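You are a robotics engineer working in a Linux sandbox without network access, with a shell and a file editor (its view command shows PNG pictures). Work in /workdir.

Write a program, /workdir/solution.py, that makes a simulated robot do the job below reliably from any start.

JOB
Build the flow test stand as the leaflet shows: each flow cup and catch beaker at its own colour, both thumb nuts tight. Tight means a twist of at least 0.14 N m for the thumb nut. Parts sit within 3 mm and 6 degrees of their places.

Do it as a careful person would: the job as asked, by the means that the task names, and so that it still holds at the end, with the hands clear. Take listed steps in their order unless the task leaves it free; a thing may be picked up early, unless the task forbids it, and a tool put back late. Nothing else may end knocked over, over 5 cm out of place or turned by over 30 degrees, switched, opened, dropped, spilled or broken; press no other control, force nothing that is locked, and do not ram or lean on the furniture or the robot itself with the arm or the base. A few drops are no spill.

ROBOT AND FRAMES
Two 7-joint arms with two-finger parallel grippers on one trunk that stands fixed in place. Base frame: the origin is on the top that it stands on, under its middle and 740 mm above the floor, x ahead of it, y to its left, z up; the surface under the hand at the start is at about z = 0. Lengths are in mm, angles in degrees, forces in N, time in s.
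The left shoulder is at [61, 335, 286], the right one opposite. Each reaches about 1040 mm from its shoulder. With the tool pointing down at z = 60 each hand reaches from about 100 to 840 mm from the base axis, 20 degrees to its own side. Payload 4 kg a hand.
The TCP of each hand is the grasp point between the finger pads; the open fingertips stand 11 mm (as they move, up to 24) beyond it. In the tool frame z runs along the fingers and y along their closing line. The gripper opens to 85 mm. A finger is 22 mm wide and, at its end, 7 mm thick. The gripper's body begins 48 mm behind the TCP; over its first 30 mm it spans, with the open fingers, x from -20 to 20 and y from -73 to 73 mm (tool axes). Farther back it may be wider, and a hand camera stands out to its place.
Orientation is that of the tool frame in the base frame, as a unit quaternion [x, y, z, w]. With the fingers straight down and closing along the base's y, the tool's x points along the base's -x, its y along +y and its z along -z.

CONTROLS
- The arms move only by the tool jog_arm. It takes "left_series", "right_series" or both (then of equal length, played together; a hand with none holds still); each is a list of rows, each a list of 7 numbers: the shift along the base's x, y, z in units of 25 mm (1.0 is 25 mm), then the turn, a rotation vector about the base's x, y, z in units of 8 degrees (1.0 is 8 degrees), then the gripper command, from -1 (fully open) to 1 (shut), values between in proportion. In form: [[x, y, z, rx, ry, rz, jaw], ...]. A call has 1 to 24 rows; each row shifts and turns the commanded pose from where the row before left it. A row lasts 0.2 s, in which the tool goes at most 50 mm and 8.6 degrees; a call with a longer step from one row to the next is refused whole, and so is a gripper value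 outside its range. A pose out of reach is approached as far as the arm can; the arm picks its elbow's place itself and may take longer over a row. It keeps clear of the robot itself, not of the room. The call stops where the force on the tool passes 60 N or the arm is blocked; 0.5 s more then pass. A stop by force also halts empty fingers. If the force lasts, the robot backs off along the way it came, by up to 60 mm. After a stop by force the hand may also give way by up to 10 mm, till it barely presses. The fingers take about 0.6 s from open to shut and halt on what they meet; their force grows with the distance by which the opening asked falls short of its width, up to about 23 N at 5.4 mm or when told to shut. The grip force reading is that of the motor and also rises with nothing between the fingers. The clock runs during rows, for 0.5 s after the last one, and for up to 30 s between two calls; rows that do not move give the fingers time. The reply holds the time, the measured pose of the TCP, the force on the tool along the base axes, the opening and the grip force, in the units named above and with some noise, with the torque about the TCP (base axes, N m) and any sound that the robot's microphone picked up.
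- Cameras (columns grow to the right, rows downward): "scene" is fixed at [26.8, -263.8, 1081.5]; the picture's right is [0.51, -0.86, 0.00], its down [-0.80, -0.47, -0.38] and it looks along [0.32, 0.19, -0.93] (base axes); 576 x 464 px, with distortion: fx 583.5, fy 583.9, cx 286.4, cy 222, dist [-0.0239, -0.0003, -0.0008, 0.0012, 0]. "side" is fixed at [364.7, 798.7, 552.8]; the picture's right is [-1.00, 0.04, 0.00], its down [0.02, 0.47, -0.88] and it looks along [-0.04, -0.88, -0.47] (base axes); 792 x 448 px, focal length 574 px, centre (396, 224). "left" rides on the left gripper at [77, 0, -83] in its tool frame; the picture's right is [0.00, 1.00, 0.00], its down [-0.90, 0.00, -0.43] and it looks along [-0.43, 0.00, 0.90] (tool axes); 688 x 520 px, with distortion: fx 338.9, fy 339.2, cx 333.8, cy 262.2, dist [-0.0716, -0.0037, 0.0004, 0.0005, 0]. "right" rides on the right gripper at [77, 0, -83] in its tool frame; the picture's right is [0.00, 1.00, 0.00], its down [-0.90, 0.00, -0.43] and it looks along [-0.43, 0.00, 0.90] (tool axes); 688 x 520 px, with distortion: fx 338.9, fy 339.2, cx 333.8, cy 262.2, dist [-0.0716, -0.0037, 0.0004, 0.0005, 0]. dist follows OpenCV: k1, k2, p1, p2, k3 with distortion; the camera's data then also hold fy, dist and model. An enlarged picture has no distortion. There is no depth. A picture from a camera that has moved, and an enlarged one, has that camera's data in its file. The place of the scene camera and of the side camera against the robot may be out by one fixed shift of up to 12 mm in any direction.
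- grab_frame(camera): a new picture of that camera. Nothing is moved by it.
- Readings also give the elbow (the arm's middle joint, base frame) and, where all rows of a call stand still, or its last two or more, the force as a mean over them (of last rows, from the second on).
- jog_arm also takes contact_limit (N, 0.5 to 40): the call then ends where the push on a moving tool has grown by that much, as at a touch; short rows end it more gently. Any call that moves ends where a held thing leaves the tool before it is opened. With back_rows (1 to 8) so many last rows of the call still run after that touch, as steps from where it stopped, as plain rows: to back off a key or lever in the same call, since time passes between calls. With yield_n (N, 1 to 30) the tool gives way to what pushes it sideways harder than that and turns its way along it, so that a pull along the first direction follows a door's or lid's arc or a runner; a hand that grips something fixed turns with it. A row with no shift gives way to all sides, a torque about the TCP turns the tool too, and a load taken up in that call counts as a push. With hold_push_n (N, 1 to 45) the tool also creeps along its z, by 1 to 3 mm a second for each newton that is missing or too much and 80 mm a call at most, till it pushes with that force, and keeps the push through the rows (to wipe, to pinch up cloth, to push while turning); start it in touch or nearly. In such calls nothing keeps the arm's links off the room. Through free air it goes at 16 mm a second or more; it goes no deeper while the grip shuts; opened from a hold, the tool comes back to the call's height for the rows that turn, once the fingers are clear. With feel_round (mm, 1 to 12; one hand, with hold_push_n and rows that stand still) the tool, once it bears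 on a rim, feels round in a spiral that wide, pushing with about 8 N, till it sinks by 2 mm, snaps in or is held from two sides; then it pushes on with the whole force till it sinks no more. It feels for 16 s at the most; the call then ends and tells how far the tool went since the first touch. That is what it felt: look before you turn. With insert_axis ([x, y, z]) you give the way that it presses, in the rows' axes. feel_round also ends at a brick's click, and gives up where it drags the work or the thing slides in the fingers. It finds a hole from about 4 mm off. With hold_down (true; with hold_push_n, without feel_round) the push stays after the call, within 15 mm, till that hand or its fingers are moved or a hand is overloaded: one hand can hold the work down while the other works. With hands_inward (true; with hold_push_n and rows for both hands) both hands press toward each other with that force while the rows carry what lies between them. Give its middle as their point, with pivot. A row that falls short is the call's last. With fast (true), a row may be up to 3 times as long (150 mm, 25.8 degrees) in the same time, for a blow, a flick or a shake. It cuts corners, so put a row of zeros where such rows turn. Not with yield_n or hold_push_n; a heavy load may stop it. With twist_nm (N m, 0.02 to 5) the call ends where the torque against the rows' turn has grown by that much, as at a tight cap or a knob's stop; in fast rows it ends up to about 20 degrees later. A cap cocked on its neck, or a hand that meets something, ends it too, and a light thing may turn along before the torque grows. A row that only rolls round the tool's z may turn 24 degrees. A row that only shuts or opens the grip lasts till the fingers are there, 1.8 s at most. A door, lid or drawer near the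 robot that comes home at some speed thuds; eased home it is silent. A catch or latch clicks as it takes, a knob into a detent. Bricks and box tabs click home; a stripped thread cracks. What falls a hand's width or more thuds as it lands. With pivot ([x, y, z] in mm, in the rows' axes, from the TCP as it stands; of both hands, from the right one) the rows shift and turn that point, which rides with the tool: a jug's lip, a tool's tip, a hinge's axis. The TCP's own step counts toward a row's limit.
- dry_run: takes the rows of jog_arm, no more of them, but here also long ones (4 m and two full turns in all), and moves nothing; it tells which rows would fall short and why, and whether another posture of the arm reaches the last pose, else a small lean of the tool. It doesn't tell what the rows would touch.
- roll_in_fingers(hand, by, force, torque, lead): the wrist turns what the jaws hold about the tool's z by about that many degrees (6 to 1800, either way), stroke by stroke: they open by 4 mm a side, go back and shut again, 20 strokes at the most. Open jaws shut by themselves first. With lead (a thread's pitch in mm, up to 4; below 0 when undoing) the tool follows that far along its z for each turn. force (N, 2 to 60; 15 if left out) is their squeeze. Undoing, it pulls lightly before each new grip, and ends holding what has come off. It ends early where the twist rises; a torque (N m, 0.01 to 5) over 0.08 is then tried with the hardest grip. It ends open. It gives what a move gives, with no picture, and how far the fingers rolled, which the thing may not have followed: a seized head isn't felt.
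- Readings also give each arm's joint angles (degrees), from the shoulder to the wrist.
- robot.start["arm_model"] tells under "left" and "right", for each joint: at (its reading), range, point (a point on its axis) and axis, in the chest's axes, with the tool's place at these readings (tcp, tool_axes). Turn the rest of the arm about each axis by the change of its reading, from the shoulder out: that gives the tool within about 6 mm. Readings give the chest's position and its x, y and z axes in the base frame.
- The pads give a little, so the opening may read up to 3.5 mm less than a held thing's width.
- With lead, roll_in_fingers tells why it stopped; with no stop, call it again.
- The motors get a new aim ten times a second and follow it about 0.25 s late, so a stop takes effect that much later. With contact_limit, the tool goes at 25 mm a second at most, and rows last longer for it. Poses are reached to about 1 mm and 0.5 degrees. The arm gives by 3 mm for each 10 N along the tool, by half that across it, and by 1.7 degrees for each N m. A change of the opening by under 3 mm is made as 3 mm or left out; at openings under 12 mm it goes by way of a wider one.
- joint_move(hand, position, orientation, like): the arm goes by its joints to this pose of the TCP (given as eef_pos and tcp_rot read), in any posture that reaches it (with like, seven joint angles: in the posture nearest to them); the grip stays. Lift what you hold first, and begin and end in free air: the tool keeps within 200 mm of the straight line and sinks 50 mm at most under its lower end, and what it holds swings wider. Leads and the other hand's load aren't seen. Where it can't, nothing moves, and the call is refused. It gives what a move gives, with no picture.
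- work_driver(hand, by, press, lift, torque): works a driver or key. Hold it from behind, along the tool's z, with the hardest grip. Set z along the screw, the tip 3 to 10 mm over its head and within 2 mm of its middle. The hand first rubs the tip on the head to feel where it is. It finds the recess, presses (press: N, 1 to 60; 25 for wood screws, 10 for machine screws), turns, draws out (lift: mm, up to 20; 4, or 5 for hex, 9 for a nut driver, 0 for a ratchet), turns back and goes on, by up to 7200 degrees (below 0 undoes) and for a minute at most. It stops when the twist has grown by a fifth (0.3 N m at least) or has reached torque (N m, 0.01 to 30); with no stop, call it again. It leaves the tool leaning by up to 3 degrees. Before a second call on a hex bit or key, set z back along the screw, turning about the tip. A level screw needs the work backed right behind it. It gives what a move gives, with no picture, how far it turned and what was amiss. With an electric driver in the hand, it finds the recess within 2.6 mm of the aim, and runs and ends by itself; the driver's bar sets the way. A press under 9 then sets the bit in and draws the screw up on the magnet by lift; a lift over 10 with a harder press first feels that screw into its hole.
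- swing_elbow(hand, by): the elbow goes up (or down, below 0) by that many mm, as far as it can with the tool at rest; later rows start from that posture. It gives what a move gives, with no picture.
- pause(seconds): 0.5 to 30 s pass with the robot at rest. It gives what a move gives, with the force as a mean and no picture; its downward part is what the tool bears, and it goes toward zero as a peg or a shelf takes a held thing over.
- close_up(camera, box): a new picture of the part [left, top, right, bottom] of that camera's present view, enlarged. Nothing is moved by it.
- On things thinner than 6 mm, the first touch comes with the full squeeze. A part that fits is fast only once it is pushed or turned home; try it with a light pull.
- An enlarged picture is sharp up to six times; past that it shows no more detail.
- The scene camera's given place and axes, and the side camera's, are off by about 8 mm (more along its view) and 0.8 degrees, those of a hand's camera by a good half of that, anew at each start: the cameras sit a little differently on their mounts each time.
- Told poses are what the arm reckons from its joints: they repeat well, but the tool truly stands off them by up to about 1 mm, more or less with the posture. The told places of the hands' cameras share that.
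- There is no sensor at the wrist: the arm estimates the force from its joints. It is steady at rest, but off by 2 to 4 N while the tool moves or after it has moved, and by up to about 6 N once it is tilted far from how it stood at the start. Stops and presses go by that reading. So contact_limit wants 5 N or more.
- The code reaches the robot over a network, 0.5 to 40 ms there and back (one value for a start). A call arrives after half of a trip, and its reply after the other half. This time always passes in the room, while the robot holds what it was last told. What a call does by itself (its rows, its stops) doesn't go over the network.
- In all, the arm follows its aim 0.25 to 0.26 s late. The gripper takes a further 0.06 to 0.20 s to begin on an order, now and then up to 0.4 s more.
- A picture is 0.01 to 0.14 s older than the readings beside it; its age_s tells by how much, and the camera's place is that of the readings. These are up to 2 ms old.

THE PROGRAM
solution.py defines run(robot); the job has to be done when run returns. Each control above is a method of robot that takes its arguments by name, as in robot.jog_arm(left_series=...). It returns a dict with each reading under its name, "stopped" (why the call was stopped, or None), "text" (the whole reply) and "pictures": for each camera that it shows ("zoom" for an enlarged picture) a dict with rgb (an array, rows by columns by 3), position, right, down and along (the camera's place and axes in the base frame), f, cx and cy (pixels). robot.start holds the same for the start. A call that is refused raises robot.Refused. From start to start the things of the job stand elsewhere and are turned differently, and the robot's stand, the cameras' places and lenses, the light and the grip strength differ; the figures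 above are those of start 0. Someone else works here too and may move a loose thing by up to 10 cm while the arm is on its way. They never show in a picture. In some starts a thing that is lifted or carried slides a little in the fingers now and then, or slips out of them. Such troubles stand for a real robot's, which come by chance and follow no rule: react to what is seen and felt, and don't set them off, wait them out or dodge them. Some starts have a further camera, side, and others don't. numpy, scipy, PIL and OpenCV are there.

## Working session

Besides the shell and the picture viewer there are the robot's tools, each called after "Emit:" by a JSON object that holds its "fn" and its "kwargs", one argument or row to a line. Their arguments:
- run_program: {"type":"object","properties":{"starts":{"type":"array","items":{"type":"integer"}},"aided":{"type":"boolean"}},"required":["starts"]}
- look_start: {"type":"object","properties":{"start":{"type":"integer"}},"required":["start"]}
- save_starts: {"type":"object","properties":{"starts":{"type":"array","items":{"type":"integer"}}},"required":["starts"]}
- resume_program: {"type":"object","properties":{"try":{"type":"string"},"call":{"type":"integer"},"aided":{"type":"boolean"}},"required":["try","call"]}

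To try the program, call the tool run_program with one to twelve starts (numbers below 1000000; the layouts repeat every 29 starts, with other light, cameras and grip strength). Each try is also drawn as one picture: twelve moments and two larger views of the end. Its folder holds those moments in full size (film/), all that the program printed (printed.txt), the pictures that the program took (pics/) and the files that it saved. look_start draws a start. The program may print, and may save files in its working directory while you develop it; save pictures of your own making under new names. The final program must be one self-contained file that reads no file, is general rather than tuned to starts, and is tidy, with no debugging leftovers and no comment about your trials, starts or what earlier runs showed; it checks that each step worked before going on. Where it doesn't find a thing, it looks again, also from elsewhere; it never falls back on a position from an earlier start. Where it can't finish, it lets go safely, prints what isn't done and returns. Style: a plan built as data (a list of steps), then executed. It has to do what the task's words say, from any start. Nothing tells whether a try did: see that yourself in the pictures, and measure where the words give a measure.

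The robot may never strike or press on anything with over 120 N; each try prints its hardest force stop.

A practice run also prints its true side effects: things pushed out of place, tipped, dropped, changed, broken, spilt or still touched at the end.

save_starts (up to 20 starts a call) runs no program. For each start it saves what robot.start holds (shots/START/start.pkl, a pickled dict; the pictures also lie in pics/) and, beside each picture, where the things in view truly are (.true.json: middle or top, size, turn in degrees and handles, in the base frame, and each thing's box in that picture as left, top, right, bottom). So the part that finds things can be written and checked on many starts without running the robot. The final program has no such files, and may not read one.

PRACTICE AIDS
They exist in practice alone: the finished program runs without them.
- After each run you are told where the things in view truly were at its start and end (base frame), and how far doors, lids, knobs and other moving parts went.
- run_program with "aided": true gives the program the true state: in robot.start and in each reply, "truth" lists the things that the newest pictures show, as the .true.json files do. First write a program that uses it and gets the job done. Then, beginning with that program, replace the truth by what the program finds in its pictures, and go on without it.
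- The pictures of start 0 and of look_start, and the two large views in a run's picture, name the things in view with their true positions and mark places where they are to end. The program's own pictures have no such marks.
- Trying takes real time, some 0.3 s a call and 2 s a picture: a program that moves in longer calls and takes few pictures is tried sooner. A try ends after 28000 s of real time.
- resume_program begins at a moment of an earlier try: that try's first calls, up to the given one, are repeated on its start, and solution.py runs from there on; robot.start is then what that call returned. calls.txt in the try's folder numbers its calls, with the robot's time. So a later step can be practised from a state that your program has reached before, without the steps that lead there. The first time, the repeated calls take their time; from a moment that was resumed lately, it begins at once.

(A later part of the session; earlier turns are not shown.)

```bash
cd /workdir && cut -c1-330 runs/014_start1/log.txt | head -70; echo; grep -v homed runs/014_start19/log.txt | cut -c1-250 | head -30; ls runs/014_start1 | head -50 | tr '\n' ' '
```

```text
[79 174s] found 18v 21s gr plat [25, -391, 44] t0 s1.01 | pu beak [63, -236, 30] t0 s1.01 | gr beak [-115, -254, 36] t43 s0.73 | or beak [140, -235, 30] t0 s0.95 | bl beak [-13, -235, 30] t0 s1.01 | gr leg [109, -440, 66] t0 s1.12 | gr leg [137, -277, 66] t0 s1.09 | gr brid [145, 0, 23] t0 s1.14 | br nut [-100, -315, 17] t0 s1.2
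[79 174s] ==== STEP ruled plate into its slots
[79 174s] plan 0.4s right direct cost 1.2 at [  24.9 -390.6   43.5] tilt 0 slant 0/0 w 3 open 25.0 way 1 to [44.8  0.  97.9]
[83 215s]     confirm ruled plate sup 0.95 n 265 [-0.01 -0.    0.02  0.03  0.02 -0.  ]
[86 219s]     homed 3 [-0.17  0.36 -0.69 -0.1  -0.23  0.43]
[89 225s] reached True 3.0
[94 232s]     fitted ruled plate sup 0.95 n 118 [-0.47  1.06  0.25  0.25 -0.38  0.27]
[97 236s]     homed 3 [ 0.04 -0.09 -0.04 -0.02 -0.33  0.05]
[98 236s]     fitted ruled plate sup 0.82 n 118 [-0.12  0.1  -0.73 -0.04  1.24  0.05]
[98 236s]     drift base sup 0.88 n 662 [ 0.44 -0.2   0.7   0.   -0.   -0.03]
[101 239s]     homed 3 [ 0.13 -0.08  0.2  -0.13  0.19  0.02]
[102 241s] jog_arm STOP stopped in row 7 (right hand): the force on the tool changed by as much as was asked; the commanded pose now l [-1.2, 0.5, -1.6]
[102 241s] lowered 11.7 off [-0.16  0.23]
[103 248s] jog_arm stopped in row 2 (right hand): it sank and bears again, or is held from two sides; the commanded pose is now the measured one None [343.7, -38.7, 101.7] 3.0 -136.2 [1.4, -0.2, -0.8]
[104 249s] jog_arm STOP stopped in row 2 (right hand): the force on the tool changed by as much as was asked; the commanded pose now l [1.8, -0.2, -0.6]
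[104 249s] lowered 3.6 off [-0.88 -0.67]
[108 254s]     homed 3 [-0.57 -0.28 -0.4   0.43 -0.05 -0.14]
[109 254s]     fitted ruled plate sup 0.79 n 113 [-0.32  0.33 -1.78 -0.25  4.12  0.11]
[109 254s]     drift base sup 0.87 n 654 [ 0.43  0.15  0.6   0.   -0.   -0.05]
[112 257s]     homed 3 [-0.44  0.37 -0.22  0.05 -0.13  0.01]
[113 257s]     fitted ruled plate sup 0.79 n 119 [-0.88  0.17  0.53 -0.87 -3.79  0.23]
[113 257s]     drift base sup 0.84 n 672 [ 0.27  0.12  0.6   0.   -0.   -0.08]
[116 261s]     homed 3 [-0.27 -0.47 -0.24  0.1  -0.05  0.26]
[117 261s]     fitted ruled plate sup 0.82 n 144 [ 0.43  0.29  0.59 -0.85 -1.08  0.21]
[117 261s]     drift base sup 0.88 n 657 [ 0.58  0.09  0.67  0.   -0.   -0.01]
[120 264s]     homed 3 [ 0.52 -0.44 -0.17  0.04 -0.17  0.16]
[121 266s] jog_arm STOP stopped in row 5 (right hand): the force on the tool changed by as much as was asked; the commanded pose now l [2.8, 0.3, -0.7]
[121 266s] lowered 17.2 off [ 1.03 -0.5 ]
[122 283s] jog_arm None None [345.9, -44.7, 109.9] 3.0 -130.5 [3.0, 1.3, 7.7]
[123 284s] jog_arm STOP stopped in row 3 (right hand): the force on the tool changed by as much as was asked; the commanded pose now l [3.7, 0.3, -0.4]
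[123 284s] lowered 12.8 off [ 1.59 -3.61]
[127 289s]     homed 3 [ 0.02 -0.14  0.23  0.12 -0.09  0.32]
[128 289s]     fitted ruled plate sup 0.53 n 114 [-0.35 -0.08  0.68 -0.05 -0.36 -0.54]
[128 289s]     drift base sup 0.88 n 658 [ 0.37  0.    0.61  0.   -0.   -0.05]
[131 292s]     homed 3 [ 0.68 -0.11  0.22  0.22 -0.2   0.16]
[132 292s]     fitted ruled plate sup 0.71 n 132 [ 0.32 -0.49  0.44  1.18 -4.83 -0.23]
[132 292s]     drift base sup 0.87 n 701 [ 0.45  0.04  0.38  0.   -0.   -0.07]
[135 296s]     homed 3 [-0.7  -0.41 -0.11  0.1   0.16 -0.04]
[136 296s]     fitted ruled plate sup 0.81 n 131 [ 0.44 -0.49 -0.27  0.58  0.9   0.18]
[136 296s]     drift base sup 0.88 n 694 [ 0.51  0.17  0.57  0.   -0.   -0.05]
[139 299s]     homed 3 [-0.42 -0.   -0.31  0.09  0.15 -0.24]
[140 302s] jog_arm STOP stopped in row 9 (right hand): the force on the tool changed by as much as was asked; the commanded pose now l [0.4, 0.4, 0.8]
[140 302s] lowered 7.0 off [0.39 0.25]
[141 306s] jog_arm stopped in row 2 (right hand): it sank and bears again, or is held from two sides; the commanded pose is now the measured one None [343.2, -43.7, 108.6] 3.0 -134.7 [-0.1, 1.3, 0.2]
[142 306s] lowered -1.2 off [-1.31 -1.23]
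[146 311s] Traceback (most recent call last):
  File "solution.py", line 1857, in run
    try: _run(_Robot(robot))
         ~~~~^^^^^^^^^^^^^^^
  File "solution.py", line 1787, in run
    while left and builder.perform(left[0]):
                   ~~~~~~~~~~~~~~~^^^^^^^^^
  File "solution.py", line 1843, in f
    r=g(self,*a,**k)
  File "solution.py", line 1593, in perform
    step.action(self, step)
    ~~~~~~~~~~~^^^^^^^^^^^^
  File "solution.py", line 1606, in put
    return self.insert(carry.hand, step, carry.place)
           ~~~~~~~~~~~^^^^^^^^^^^^^^^^^^^^^^^^^^^^^^^
  File "solution.py", line 1704, in insert
    self.check(step, *self.let_go(hand, part.kind.entry + HEADROOM))
    ~~~~~~~~~~^^^^^^^^^^^^^^^^^^^^^^^^^^^^^^^^^^^^^^^^^^^^^^^^^^^^^^
  File "solution.py", line 1708, in check
    home = twin(part.kind, self.stand @ shift(step.place + (NUT.short * Z if part.kind is NUT else 0)), part.pose)
                                              ~~~~~~~~~~~^~~~~~~~~~~~~~~~~~~~~~~~~~~~~~~~~~~~~~~~~~~~
TypeError: can only concatenate tuple (not "int") to tuple


[68 150s] found 18v 20s gr plat [24, -390, 43] t0 s0.91 | pu beak [36, -226, 30] t0 s1.02 | gr beak [-194, -178, 19] t88 s1.25 | or beak [156, -254, 30] t0 s0.90 | bl beak [-53, -207, 30] t0 s1.03 | gr leg [104, -345, 66] t0 s1.05 | gr leg [43, -435,
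[68 150s] ==== STEP ruled plate into its slots
[68 150s] plan 2.7s right direct cost 3.6 at [  24.4 -390.4   42.8] tilt 0 slant 0/0 w 3 open 11.0 way 1 to [ 44.8  -0.  109.4]
[71 178s]     confirm ruled plate sup 0.77 n 239 [-0.02 -0.11  0.02 -0.15 -0.06  0.04]
[77 188s] reached True 3.0
[82 199s]     fitted ruled plate sup 0.83 n 144 [-2.65  0.02  1.42 -0.21  0.23 -0.32]
[86 202s]     fitted ruled plate sup 0.70 n 146 [-0.03 -0.04  0.53  0.13 -0.46 -0.  ]
[86 202s]     drift base sup 0.80 n 724 [ 0.32 -0.41 -0.06 -0.   -0.   -0.14]
[90 207s] jog_arm STOP stopped in row 5 (right hand): the force on the tool changed by as much as was asked; the commanded pose now l [1.6, 0.2, -0.3]
[90 207s] lowered 16.7 off [0.67 0.64]
[91 211s] jog_arm stopped in row 2 (right hand): it sank and bears again, or is held from two sides; the commanded pose is now the measured one None [395.5, 6.8, 121.3] 3.0 -131.1 [2.6, -1.6, 2.1]
[92 212s] jog_arm STOP stopped in row 3 (right hand): the force on the tool changed by as much as was asked; the commanded pose now l [1.0, -1.2, -0.2]
[92 212s] lowered 10.3 off [1.94 2.75]
[97 217s]     fitted ruled plate sup 0.67 n 145 [-0.95  0.05  1.28 -0.66 -2.76  0.39]
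[97 217s]     drift base sup 0.80 n 749 [ 0.22 -0.34  0.02 -0.   -0.   -0.11]
[101 222s] jog_arm STOP stopped in row 8 (right hand): the force on the tool changed by as much as was asked; the commanded pose now l [-0.2, -0.7, -1.0]
[101 222s] lowered 9.6 off [0.55 0.09]
[102 239s] jog_arm None None [395.5, 12.6, 118.8] 3.3 -135.0 [-0.2, 4.3, 5.7]
[103 240s] jog_arm STOP stopped in row 3 (right hand): the force on the tool changed by as much as was asked; the commanded pose now l [0.5, -0.4, 1.9]
[103 240s] lowered 6.0 off [2.45 2.73]
[108 245s]     fitted ruled plate sup 0.76 n 146 [ 0.45  0.25  0.1  -0.51 -3.13  0.18]
[108 245s]     drift base sup 0.79 n 776 [ 0.43 -0.38  0.34 -0.   -0.   -0.17]
[112 248s]     fitted ruled plate sup 0.70 n 146 [-0.03  0.14 -0.37 -0.16  0.25  0.03]
[112 248s]     drift base sup 0.79 n 791 [ 0.44 -0.53  0.36 -0.   -0.   -0.18]
[116 254s] jog_arm STOP stopped in row 9 (right hand): the force on the tool changed by as much as was asked; the commanded pose now l [-0.4, -0.2, 2.1]
[116 254s] lowered 6.3 off [0.57 1.41]
[117 261s] jog_arm stopped in row 2 (right hand): it sank and bears again, or is held from two sides; the commanded pose is now the measured one None [391.7, 13.4, 113.7] 3.0 -137.8 [0.6, 0.1, -1.1]
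[118 262s] lowered -0.1 off [-1.1   1.91]
[122 266s] Traceback (most recent call last):
  File "solution.py", line 1857, in run
c0083_001.jpg c0094_002.jpg c0098_003.jpg c0109_004.jpg c0113_005.jpg c0117_006.jpg c0128_007.jpg c0132_008.jpg c0136_009.jpg calls.txt film film.png finds.pkl fits.pkl log.txt pics printed.txt solution.py states.pkl views.pkl 
```

```bash
cd /workdir && wc -l src/*.py dev/*.py && cat build.py
```

```text
   272 src/a_geometry.py
   137 src/b_kit.py
   114 src/c_arm.py
    99 src/d_view.py
   115 src/e_fit.py
   259 src/f_find.py
   255 src/g_motion.py
   187 src/h_plan.py
   355 src/i_build.py
    54 dev/ba.py
    15 dev/ba2.py
    29 dev/collect.py
    23 dev/dims.py
    14 dev/e1.py
    43 dev/e2.py
    33 dev/e3.py
    39 dev/e4.py
    21 dev/e5.py
    11 dev/e6.py
    14 dev/fake.py
    66 dev/hook.py
    54 dev/lib.py
    16 dev/m5.py
     3 dev/m6.py
    39 dev/meas1.py
    14 dev/meas2.py
    30 dev/rect.py
    24 dev/t.py
    14 dev/t1.py
    13 dev/t10.py
    27 dev/t11.py
     7 dev/t12.py
    10 dev/t13.py
    12 dev/t14.py
    21 dev/t15.py
    11 dev/t16.py
     9 dev/t17.py
     6 dev/t18.py
     8 dev/t19.py
     6 dev/t2.py
    12 dev/t20.py
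    36 dev/t21.py
     5 dev/t3.py
     6 dev/t4.py
    22 dev/t5.py
    26 dev/t6.py
    12 dev/t7.py
    23 dev/t8.py
     7 dev/t9.py
    55 dev/xlib.py
  2683 total
"""python3 build.py [dev files...]: concatenates src/*.py (and the dev files) into solution.py"""
import glob,sys
open('solution.py','w').write(''.join(open(f).read() for f in sorted(glob.glob('src/*.py'))+sys.argv[1:]))
```

```bash
cd /workdir && cat src/a_geometry.py src/b_kit.py
```

```text
"""Builds the flow test stand from its loose parts.

Every part and fixture is modelled as a few boxes and turned solids. The same models serve to find
the parts in the pictures of the hand cameras and to keep the arms clear of everything. PLAN lists
the steps of the leaflet; run() works through it and checks each step before it begins the next.
Lengths are in mm and angles in degrees. A pose is a 4 x 4 matrix in the robot's base frame.
"""
from collections import Counter, namedtuple
from dataclasses import dataclass
from functools import lru_cache
from itertools import islice, product

import cv2
import numpy as np
from scipy import ndimage
from scipy.optimize import least_squares
from scipy.sparse.csgraph import dijkstra
from scipy.spatial.transform import Rotation


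# ---------------------------------------------------------------------------------------------
# Poses and solids
# ---------------------------------------------------------------------------------------------

X, Y, Z = np.eye(3)


def frame(rotation=np.eye(3), position=(0, 0, 0)):
    """Poses from rotations and positions; both broadcast."""
    rotation, position = np.asarray(rotation, float), np.asarray(position, float)
    pose = np.zeros(np.broadcast_shapes(rotation.shape[:-2], position.shape[:-1]) + (4, 4))
    pose[..., :3, :3], pose[..., :3, 3], pose[..., 3, 3] = rotation, position, 1
    return pose


def shift(offset):
    return frame(position=offset)


def turn(axis, degrees):
    """Poses that turn about a unit axis through the origin; both broadcast."""
    skew = np.cross(np.eye(3), np.asarray(axis, float)[..., None, :])
    angle = np.radians(np.asarray(degrees, float))[..., None, None]
    return frame(np.eye(3) + np.sin(angle) * skew + (1 - np.cos(angle)) * skew @ skew)


def inverse(pose):
    back = np.swapaxes(pose[..., :3, :3], -1, -2)
    return frame(back, -(back @ pose[..., :3, 3:])[..., 0])


def apply(pose, points):
    """Points (n x 3) carried by a pose, or by each pose of a stack."""
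    return points @ np.swapaxes(pose[..., :3, :3], -1, -2) + pose[..., None, :3, 3]


def displaced(pose, motion):
    """The pose shifted by motion[:3] and turned about its own origin by the rotation vector motion[3:]."""
    return frame(Rotation.from_rotvec(motion[3:], degrees=True).as_matrix() @ pose[:3, :3], pose[:3, 3] + motion[:3])


def motion_between(start, end):
    """The motion with which displaced() takes one pose to another."""
    turned = Rotation.from_matrix(end[:3, :3] @ start[:3, :3].T).as_rotvec(degrees=True)
    return np.concatenate([end[:3, 3] - start[:3, 3], turned])


def norm(vectors):
    return np.sqrt(np.einsum("...i,...i->...", vectors, vectors))


def unit(vectors):
    return vectors / np.maximum(norm(vectors), 1e-9)[..., None]


def angle_between(a, b):
    return np.degrees(np.arccos(np.clip(np.sum(unit(a) * unit(b), -1), -1, 1)))


def spread(low, high, step):
    """Evenly spaced values from low to high, at most a step apart."""
    return np.linspace(low, high, int(np.ceil(abs(high - low) / step - 1e-6)) + 1)


def middles(low, high, step):
    """The middles of equal pieces from low to high, each at most a step long."""
    ends = spread(low, high, step)
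    return (ends[1:] + ends[:-1]) / 2 if len(ends) > 1 else ends


def grid(*values):
    return np.stack(np.meshgrid(*values, indexing="ij"), -1).reshape(-1, len(values))


def within(columns, corners, margin):
    """The indices of the points, given as three rows of coordinates, that are near the box around the corners."""
    low, high = corners.min(0) - margin, corners.max(0) + margin
    near = np.flatnonzero((columns[1] >= low[1]) & (columns[1] <= high[1]))
    for axis in (0, 2):
        values = columns[axis][near]
        near = near[(values >= low[axis]) & (values <= high[axis])]
    return near


class Box:
    """A box, given by its ranges in x, y and z."""

    def __init__(self, x, y, z):
        self.low, self.high = np.sort(np.array([x, y, z], float)).T
        self.corners = grid(*zip(self.low, self.high))

    def distance(self, points):
        beyond = np.maximum(self.low - points, points - self.high)
        deepest = np.maximum(np.maximum(beyond[..., 0], beyond[..., 1]), beyond[..., 2])
        return norm(np.maximum(beyond, 0)) + np.minimum(deepest, 0)

    def skin(self, step):
        points = grid(*(spread(low, high, step) for low, high in zip(self.low, self.high)))
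        return points[self.distance(points) > -1e-6]

    def spheres(self):
        """Rows of centre and radius that fill the box."""
        radius = min(self.high - self.low) / 2
        centres = grid(*(spread(low + radius, high - radius, 1.5 * radius) for low, high in zip(self.low, self.high)))
        return np.vstack([np.insert(centres, 3, radius, 1), np.insert(self.corners, 3, 0, 1)])

    def outline(self, eye, step):
        """Points on the edges of the faces that look toward the eye, and the edges' directions."""
        points, tangents = [np.empty((0, 3))], [np.empty((0, 3))]
        for axis in np.flatnonzero(self.high - self.low > 2):
            others = [i for i in range(3) if i != axis]
            for corner in np.unique(self.corners[self.corners[:, axis] == self.low[axis]], axis=0):
                facing = [eye[i] < corner[i] == self.low[i] or eye[i] > corner[i] == self.high[i] for i in others]
                if any(facing):
                    along = middles(0, self.high[axis] - self.low[axis], step)
                    points.append(corner + np.outer(along, np.eye(3)[axis]))
                    tangents.append(np.tile(np.eye(3)[axis], (len(along), 1)))
        return np.vstack(points), np.vstack(tangents)


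class Lathe:
    """A solid turned about an upright axis; its section is a polygon of (radius, z), anticlockwise."""

    CELL, BORDER = 0.25, 6

    def __init__(self, section, at=(0, 0)):
        self.section, self.at = np.array(section, float), np.array([*at, 0.0])
        (_, bottom), (radius, top) = self.section.min(0), self.section.max(0)
        self.corners = Box((-radius, radius), (-radius, radius), (bottom, top)).corners + self.at
        self.origin = np.array([0, bottom - self.BORDER])
        self.extent = np.array([radius + self.BORDER, top + self.BORDER]) - self.origin
        filled = np.zeros(np.rint(self.extent[::-1] / self.CELL).astype(int) + 1, np.uint8)
        cv2.fillPoly(filled, [np.rint((self.section - self.origin) / self.CELL).astype(np.int32)], 1)
        inside = np.maximum(ndimage.distance_transform_edt(filled) - 1, 0)
        self.distances = (ndimage.distance_transform_edt(1 - filled) - inside) * self.CELL

    def distance(self, points):
        radius = np.hypot(points[..., 0] - self.at[0], points[..., 1] - self.at[1])
        height = points[..., 2] - self.origin[1]
        column, row = np.minimum(radius, self.extent[0]), np.clip(height, 0, self.extent[1])
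        known = self.distances[(row / self.CELL + 0.5).astype(int), (column / self.CELL + 0.5).astype(int)]
        return known + np.hypot(radius - column, height - row)

    def _points(self, radius, height, angle):
        return np.stack(np.broadcast_arrays(radius * np.cos(angle), radius * np.sin(angle), height), -1) + self.at

    def _sides(self):
        return zip(self.section, np.roll(self.section, -1, 0))

    def skin(self, step):
        rings = [a + (b - a) * share for a, b in self._sides() if max(a[0], b[0]) > 0
                 for share in spread(0, 1, step / max(norm(b - a), 1e-6))[:-1]]
        return np.vstack([self._points(r, z, middles(0, 2 * np.pi, min(1.6, step / max(r, 1)))) for r, z in rings])

    def outline(self, eye, step):
        """Points on the circular edges and on the silhouette from the eye, and their directions."""
        points, tangents = [np.empty((0, 3))], [np.empty((0, 3))]
        eye = eye - self.at
        for (r0, z0), (r1, z1) in self._sides():
            if r0 > 1:
                angle = middles(0, 2 * np.pi, step / r0)
                points.append(self._points(r0, z0, angle))
                tangents.append(np.stack([-np.sin(angle), np.cos(angle), 0 * angle], -1))
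            if z1 - z0 > 2:
                cosine = (r0 + (eye[2] - z0) * (r1 - r0) / (z1 - z0)) / max(np.hypot(eye[0], eye[1]), 1e-6)
                for side in (-1, 1) if abs(cosine) < 0.98 else ():
                    angle = np.arctan2(eye[1], eye[0]) + side * np.arccos(cosine)
                    start, end = self._points(r0, z0, angle), self._points(r1, z1, angle)
                    share = middles(0, 1, step / norm(end - start))
                    points.append(start + np.outer(share, end - start))
                    tangents.append(np.tile(unit(end - start), (len(share), 1)))
        return np.vstack(points), np.vstack(tangents)


class Balls:
    """A union of spheres."""

    def __init__(self, centres, radii):
        self.centres, self.radii = centres, radii
        self.corners = np.vstack([centres - radii[:, None], centres + radii[:, None]])

    def distance(self, points):
        return np.min([norm(points - centre) - radius for centre, radius in zip(self.centres, self.radii)], 0)


def tube(inner, outer, bottom, top, at=(0, 0)):
    return Lathe([(inner, bottom), (outer, bottom), (outer, top), (inner, top)], at)


def circle(radius, z, at=(0, 0)):
    return Lathe([(radius, z)], at)


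class Shape:
    """A union of solids. Its lines are further edges that can be seen on it but take up no room."""

    def __init__(self, *solids, lines=()):
        self.solids, self.lines = solids, tuple(lines)
        corners = np.vstack([solid.corners for solid in solids])
        self.bounds = Box(*zip(corners.min(0), corners.max(0)))

    def distance(self, points, horizon):
        """The distance of each point from the shape where that is under the horizon, else the horizon or more."""
        if len(self.solids) == 1:
            return self.solids[0].distance(points)
        distances, columns = np.full(len(points), float(horizon)), np.ascontiguousarray(points.T)
        for solid in self.solids:
            near = within(columns, solid.corners, horizon)
            if len(near):
                distances[near] = np.minimum(distances[near], solid.distance(points[near]))
        return distances

    @lru_cache(None)
    def skin(self, step):
        return np.vstack([solid.skin(step) for solid in self.solids])

    def outline(self, eye, step):
        """The edge points that the shape itself does not hide from the eye, and their directions."""
        edges = [part.outline(eye, step) for part in self.solids + self.lines]
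        points, tangents = (np.vstack(column) for column in zip(*edges))
        rays = points[:, None] + unit(eye - points)[:, None] * np.arange(1.2, 60, 1.2)[:, None]
        seen = self.distance(rays.reshape(-1, 3), 0).reshape(rays.shape[:2]).min(1) > -0.2
        return points[seen], tangents[seen]


@dataclass(eq=False)
class Thing:
    shape: Shape
    pose: np.ndarray

    @property
    def position(self):
        return self.pose[:3, 3]


def clearance(things, points, radii=0.0, horizon=30.0):
    """How far each point (or sphere) is from the nearest thing, counted up to the horizon."""
    radii = np.broadcast_to(radii, points.shape[:-1])
    gaps = np.full(radii.shape, float(horizon))
    for group in (radii <= 10, radii > 10):
        if group.any():
            centres, reach = points[group], horizon + radii[group].max()
            columns, distances = np.ascontiguousarray(centres.T), np.full(len(centres), reach)
            low, high = columns.min(1) - reach, columns.max(1) + reach
            for thing in things:
                corners = apply(thing.pose, thing.shape.bounds.corners)
                if (corners.min(0) < high).all() and (corners.max(0) > low).all():
                    near = within(columns, corners, reach)
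                    local = apply(inverse(thing.pose), centres[near])
                    distances[near] = np.minimum(distances[near], thing.shape.distance(local, reach))
            gaps[group] = np.minimum(distances - radii[group], horizon)
    return gaps


# ---------------------------------------------------------------------------------------------
# The kit. Places are given in the stand's frame: its origin lies on the table under the middle of
# the four rings, x points to the leaflet and y to the left. A part's frame has z up when built in.
# ---------------------------------------------------------------------------------------------

BOARD_TOP, BASE_TOP, BRIDGE_TOP = 9.0, 23.0, 123.0
STATIONS = {"purple": 87.0, "green": 29.0, "orange": -29.0, "blue": -87.0}
LEFT, RIGHT = 142.0, -142.0
SLOT_X, SQUARE_X, FRONT_RING_X = 44.8, -48.5, -64.4


def ring(inner, outer, height, at):
    top = BASE_TOP + height
    return Lathe([(inner, BASE_TOP), (outer, BASE_TOP), (outer, top), (inner + 1.8, top), (inner, top - 2.5)], at)


def walls(middle, half, thickness, z):
    """Four walls around a rectangular hollow."""
    (x, y), (a, b) = middle, half
    return ([Box((x + side * a, x + side * (a + thickness)), (y - b - thickness, y + b + thickness), z) for side in (-1, 1)]
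            + [Box((x - a - thickness, x + a + thickness), (y + side * b, y + side * (b + thickness)), z) for side in (-1, 1)])


def slot(side):
    z = (BASE_TOP, 38)
    return ([Box((SLOT_X + wall * 1.7, SLOT_X + wall * 6), (side * 70, side * 100.5), z) for wall in (-1, 1)]
            + [Box((SLOT_X - 6, SLOT_X + 6), (side * 100.5, side * 105), z)])


SLAB = Box((-90, 59.3), (-165, 165), (BOARD_TOP, BASE_TOP))
RINGS = {colour: ring(18.1, 22.85, 5, (0, y)) for colour, y in STATIONS.items()}
SQUARES = {colour: Box((SQUARE_X - 15, SQUARE_X + 15), (y - 15, y + 15), (BASE_TOP, BASE_TOP))
           for colour, y in STATIONS.items()}
BLACK_SEATS = [*(wall for y in (LEFT, RIGHT) for wall in walls((0, y), (20.45, 8.35), 3.9, (BASE_TOP, 38))), *slot(1), *slot(-1),
               *(ring(15.15, 19.75, 6.5, (FRONT_RING_X, y)) for y in (LEFT, RIGHT))]
BASE = Shape(SLAB, *RINGS.values(), *BLACK_SEATS, lines=SQUARES.values())

TABLE = Box((-400, 400), (-600, 600), (-40, 0))
BOARD = Box((-145, 195), (-440, 440), (0, BOARD_TOP))
HOLDER_ROW = (-89, -13, 63, 139)
HOLDERS = [*(tube(19.5, 25.5, BOARD_TOP, 41, (x, 235)) for x in HOLDER_ROW),
           *(tube(5.5, 13, BOARD_TOP, 39, (x, 315)) for x in HOLDER_ROW),
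           *(Box((108, 182), (y - 6, y + 6), (BOARD_TOP, 19)) for y in (-115, 115)),
           *(Box((-45, 95), (-390 + side * 2, -390 + side * 9), (BOARD_TOP, 24.5)) for side in (-1, 1)),
           *walls((45, -315), (21, 9), 5, (BOARD_TOP, 22)), *walls((135, -315), (21, 9), 5, (BOARD_TOP, 22))]


def furniture(stand):
    """All that stands fixed around the stand, by name."""
    def fixed(*solids, pose=frame()):
        return Thing(Shape(*solids), stand @ pose)

    return {"table": fixed(TABLE), "board": fixed(BOARD), "base": Thing(BASE, stand), "holders": fixed(*HOLDERS),
            "leaflet": fixed(Box((0, 5), (-217, 217), (0, 316)), pose=shift((205, 0, 0)) @ turn(Y, 30)),
            "leaflet's foot": fixed(Box((205, 400), (-217, 217), (0, 4))),
            "back wall": fixed(Box((400, 500), (-700, 300), (0, 1500))),
            "sill": fixed(Box((400, 600), (300, 900), (0, 140)), Box((335, 400), (250, 900), (85, 140))),
            "right wall": fixed(Box((-700, 500), (-720, -615), (0, 1500)))}


Band = namedtuple("Band", "low high width spin", defaults=[0])


@dataclass(eq=False)
class Kind:
    """What is known of a kind of part.

    rests: the attitudes in which it may be found, up to a turn about the vertical; it is safe in the first few.
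    bands: the stretches of its z axis where it may be gripped, with its width there along the spun y axis.
    entry: how far it is lowered from the mouth of its seat; it is let go when it is still short of home by so much.
    flips: the turns that leave it looking the same; a round part may also spin freely about its axis.
    painted: the solids that show its colour. A mirroring part shows it on its upper face alone.
    """
    name: str
    shape: Shape
    rests: np.ndarray
    safe_rests: int
    bands: list
    entry: float
    short: float = 0.0
    round: bool = True
    flips: tuple = ()
    painted: Shape = None
    mirrors: bool = False


BOX_FLIPS = (turn(Z, 180), turn(X, 180), turn(Y, 180))
BEAKER = Kind("catch beaker", Shape(Lathe([(0, -21), (17, -21), (19.9, 21), (18.4, 21), (15.3, -18), (0, -18)])),
              rests=turn(Y, [0, 86, 22, 45, 180]), safe_rests=2, bands=[Band(-4, 21, 39.5), Band(-21, -4, 36.5)], entry=5)
CUP = Kind("flow cup", Shape(Lathe([(2, -28), (3.2, -28), (3.2, -24), (19, -12), (19, 2), (23.7, 2), (23.7, 5), (19, 5),
                                    (19, 28), (17, 28), (16, 26), (16, -12), (2, -12)])),
           rests=turn(Y, [45, 100, 0, 22, 75, 180]), safe_rests=2, bands=[Band(7, 28, 38), Band(-12, 0, 38)], entry=30)
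PLUNGER = Kind("plunger", Shape(Lathe([(0, -37), (2, -37), (5, -33), (5, -29), (3, -29), (3, -7.5), (15.5, -7.5), (15.5, 1),
                                       (3, 1), (3, 19.5), (9, 19.5), (9, 37), (0, 37)])),
               rests=turn(Y, [99, 0, 20, 45, 70, 85, 114, 180]), safe_rests=1,
               bands=[Band(19.5, 37, 18), Band(-7.5, 1, 31)], entry=42,
               painted=Shape(tube(0, 15.5, -7.5, 1), tube(0, 9, 19.5, 37), tube(0, 4, -37, -29)))
LEG = Kind("leg", Shape(Box((-20, 20), (-8, 8), (-57, 35)), tube(0, 2.75, 35, 57)),
           rests=np.array([frame(), turn(X, 90), turn(Y, 90)]), safe_rests=3,
           bands=[Band(-57, 35, 16), Band(-57, 35, 40, 90)], entry=15,
           round=False, flips=(turn(Z, 180),), painted=Shape(Box((-20, 20), (-8, 8), (-57, 35))), mirrors=True)
BRIDGE = Kind("bridge", Shape(Box((-27, 27), (-158, 158), (-4, 4)),
                              lines=[*(circle(19.65, 4, (0, y)) for y in STATIONS.values()),
                                     *(circle(3.65, 4, (0, y)) for y in (LEFT, RIGHT))]),
              rests=np.array([frame(), shift(10 * Z)]), safe_rests=1, bands=[Band(-4, 4, 54, 90)], entry=22,
              round=False, flips=BOX_FLIPS)
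PLATE = Kind("ruled plate", Shape(Box((-1.5, 1.5), (-99.5, 99.5), (-35, 35))),
             rests=turn(Y, [0, 90]), safe_rests=0, bands=[Band(10, 35, 3, 90)], entry=15, round=False, flips=BOX_FLIPS)
NUT = Kind("thumb nut", Shape(Lathe([(3.2, -7.5), (6.5, -7.5), (6.5, -2), (13.3, -2), (13.3, 7.5), (3.2, 7.5)])),
           rests=turn(Y, [0, 90, 22, 180]), safe_rests=2, bands=[Band(-2, 7.5, 26.5)], entry=7, short=7)
LEVEL = Kind("level", Shape(tube(0, 14.8, -8, 8), lines=[circle(5, 8), circle(3, 8)]),
             rests=turn(Y, [0, 90, 22, 180]), safe_rests=2, bands=[Band(-8, 8, 29.5)], entry=3.5, short=3)
TIMER = Kind("sand timer", Shape(tube(0, 13, -37.5, -28.5), tube(0, 11.8, -28.5, 28.5), tube(0, 13, 28.5, 37.5)),
             rests=turn(Y, [0, 90, 20, 80]), safe_rests=2, bands=[Band(28.5, 37.5, 26), Band(-26, 26, 23.6)], entry=6.5,
             flips=(turn(X, 180),), painted=Shape(tube(0, 13, -37.5, -28.5), tube(0, 13, 28.5, 37.5)))


@dataclass(eq=False)
class Part:
    """A loose part. Its pose is None for as long as it is not known where it is."""
    kind: Kind
    colour: str
    pose: np.ndarray = None
    last_seen: np.ndarray = None

    def forget(self):
        self.last_seen, self.pose = self.position, None

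    @property
    def shape(self):
        return self.kind.shape

    @property
    def position(self):
        return self.pose[:3, 3]
```

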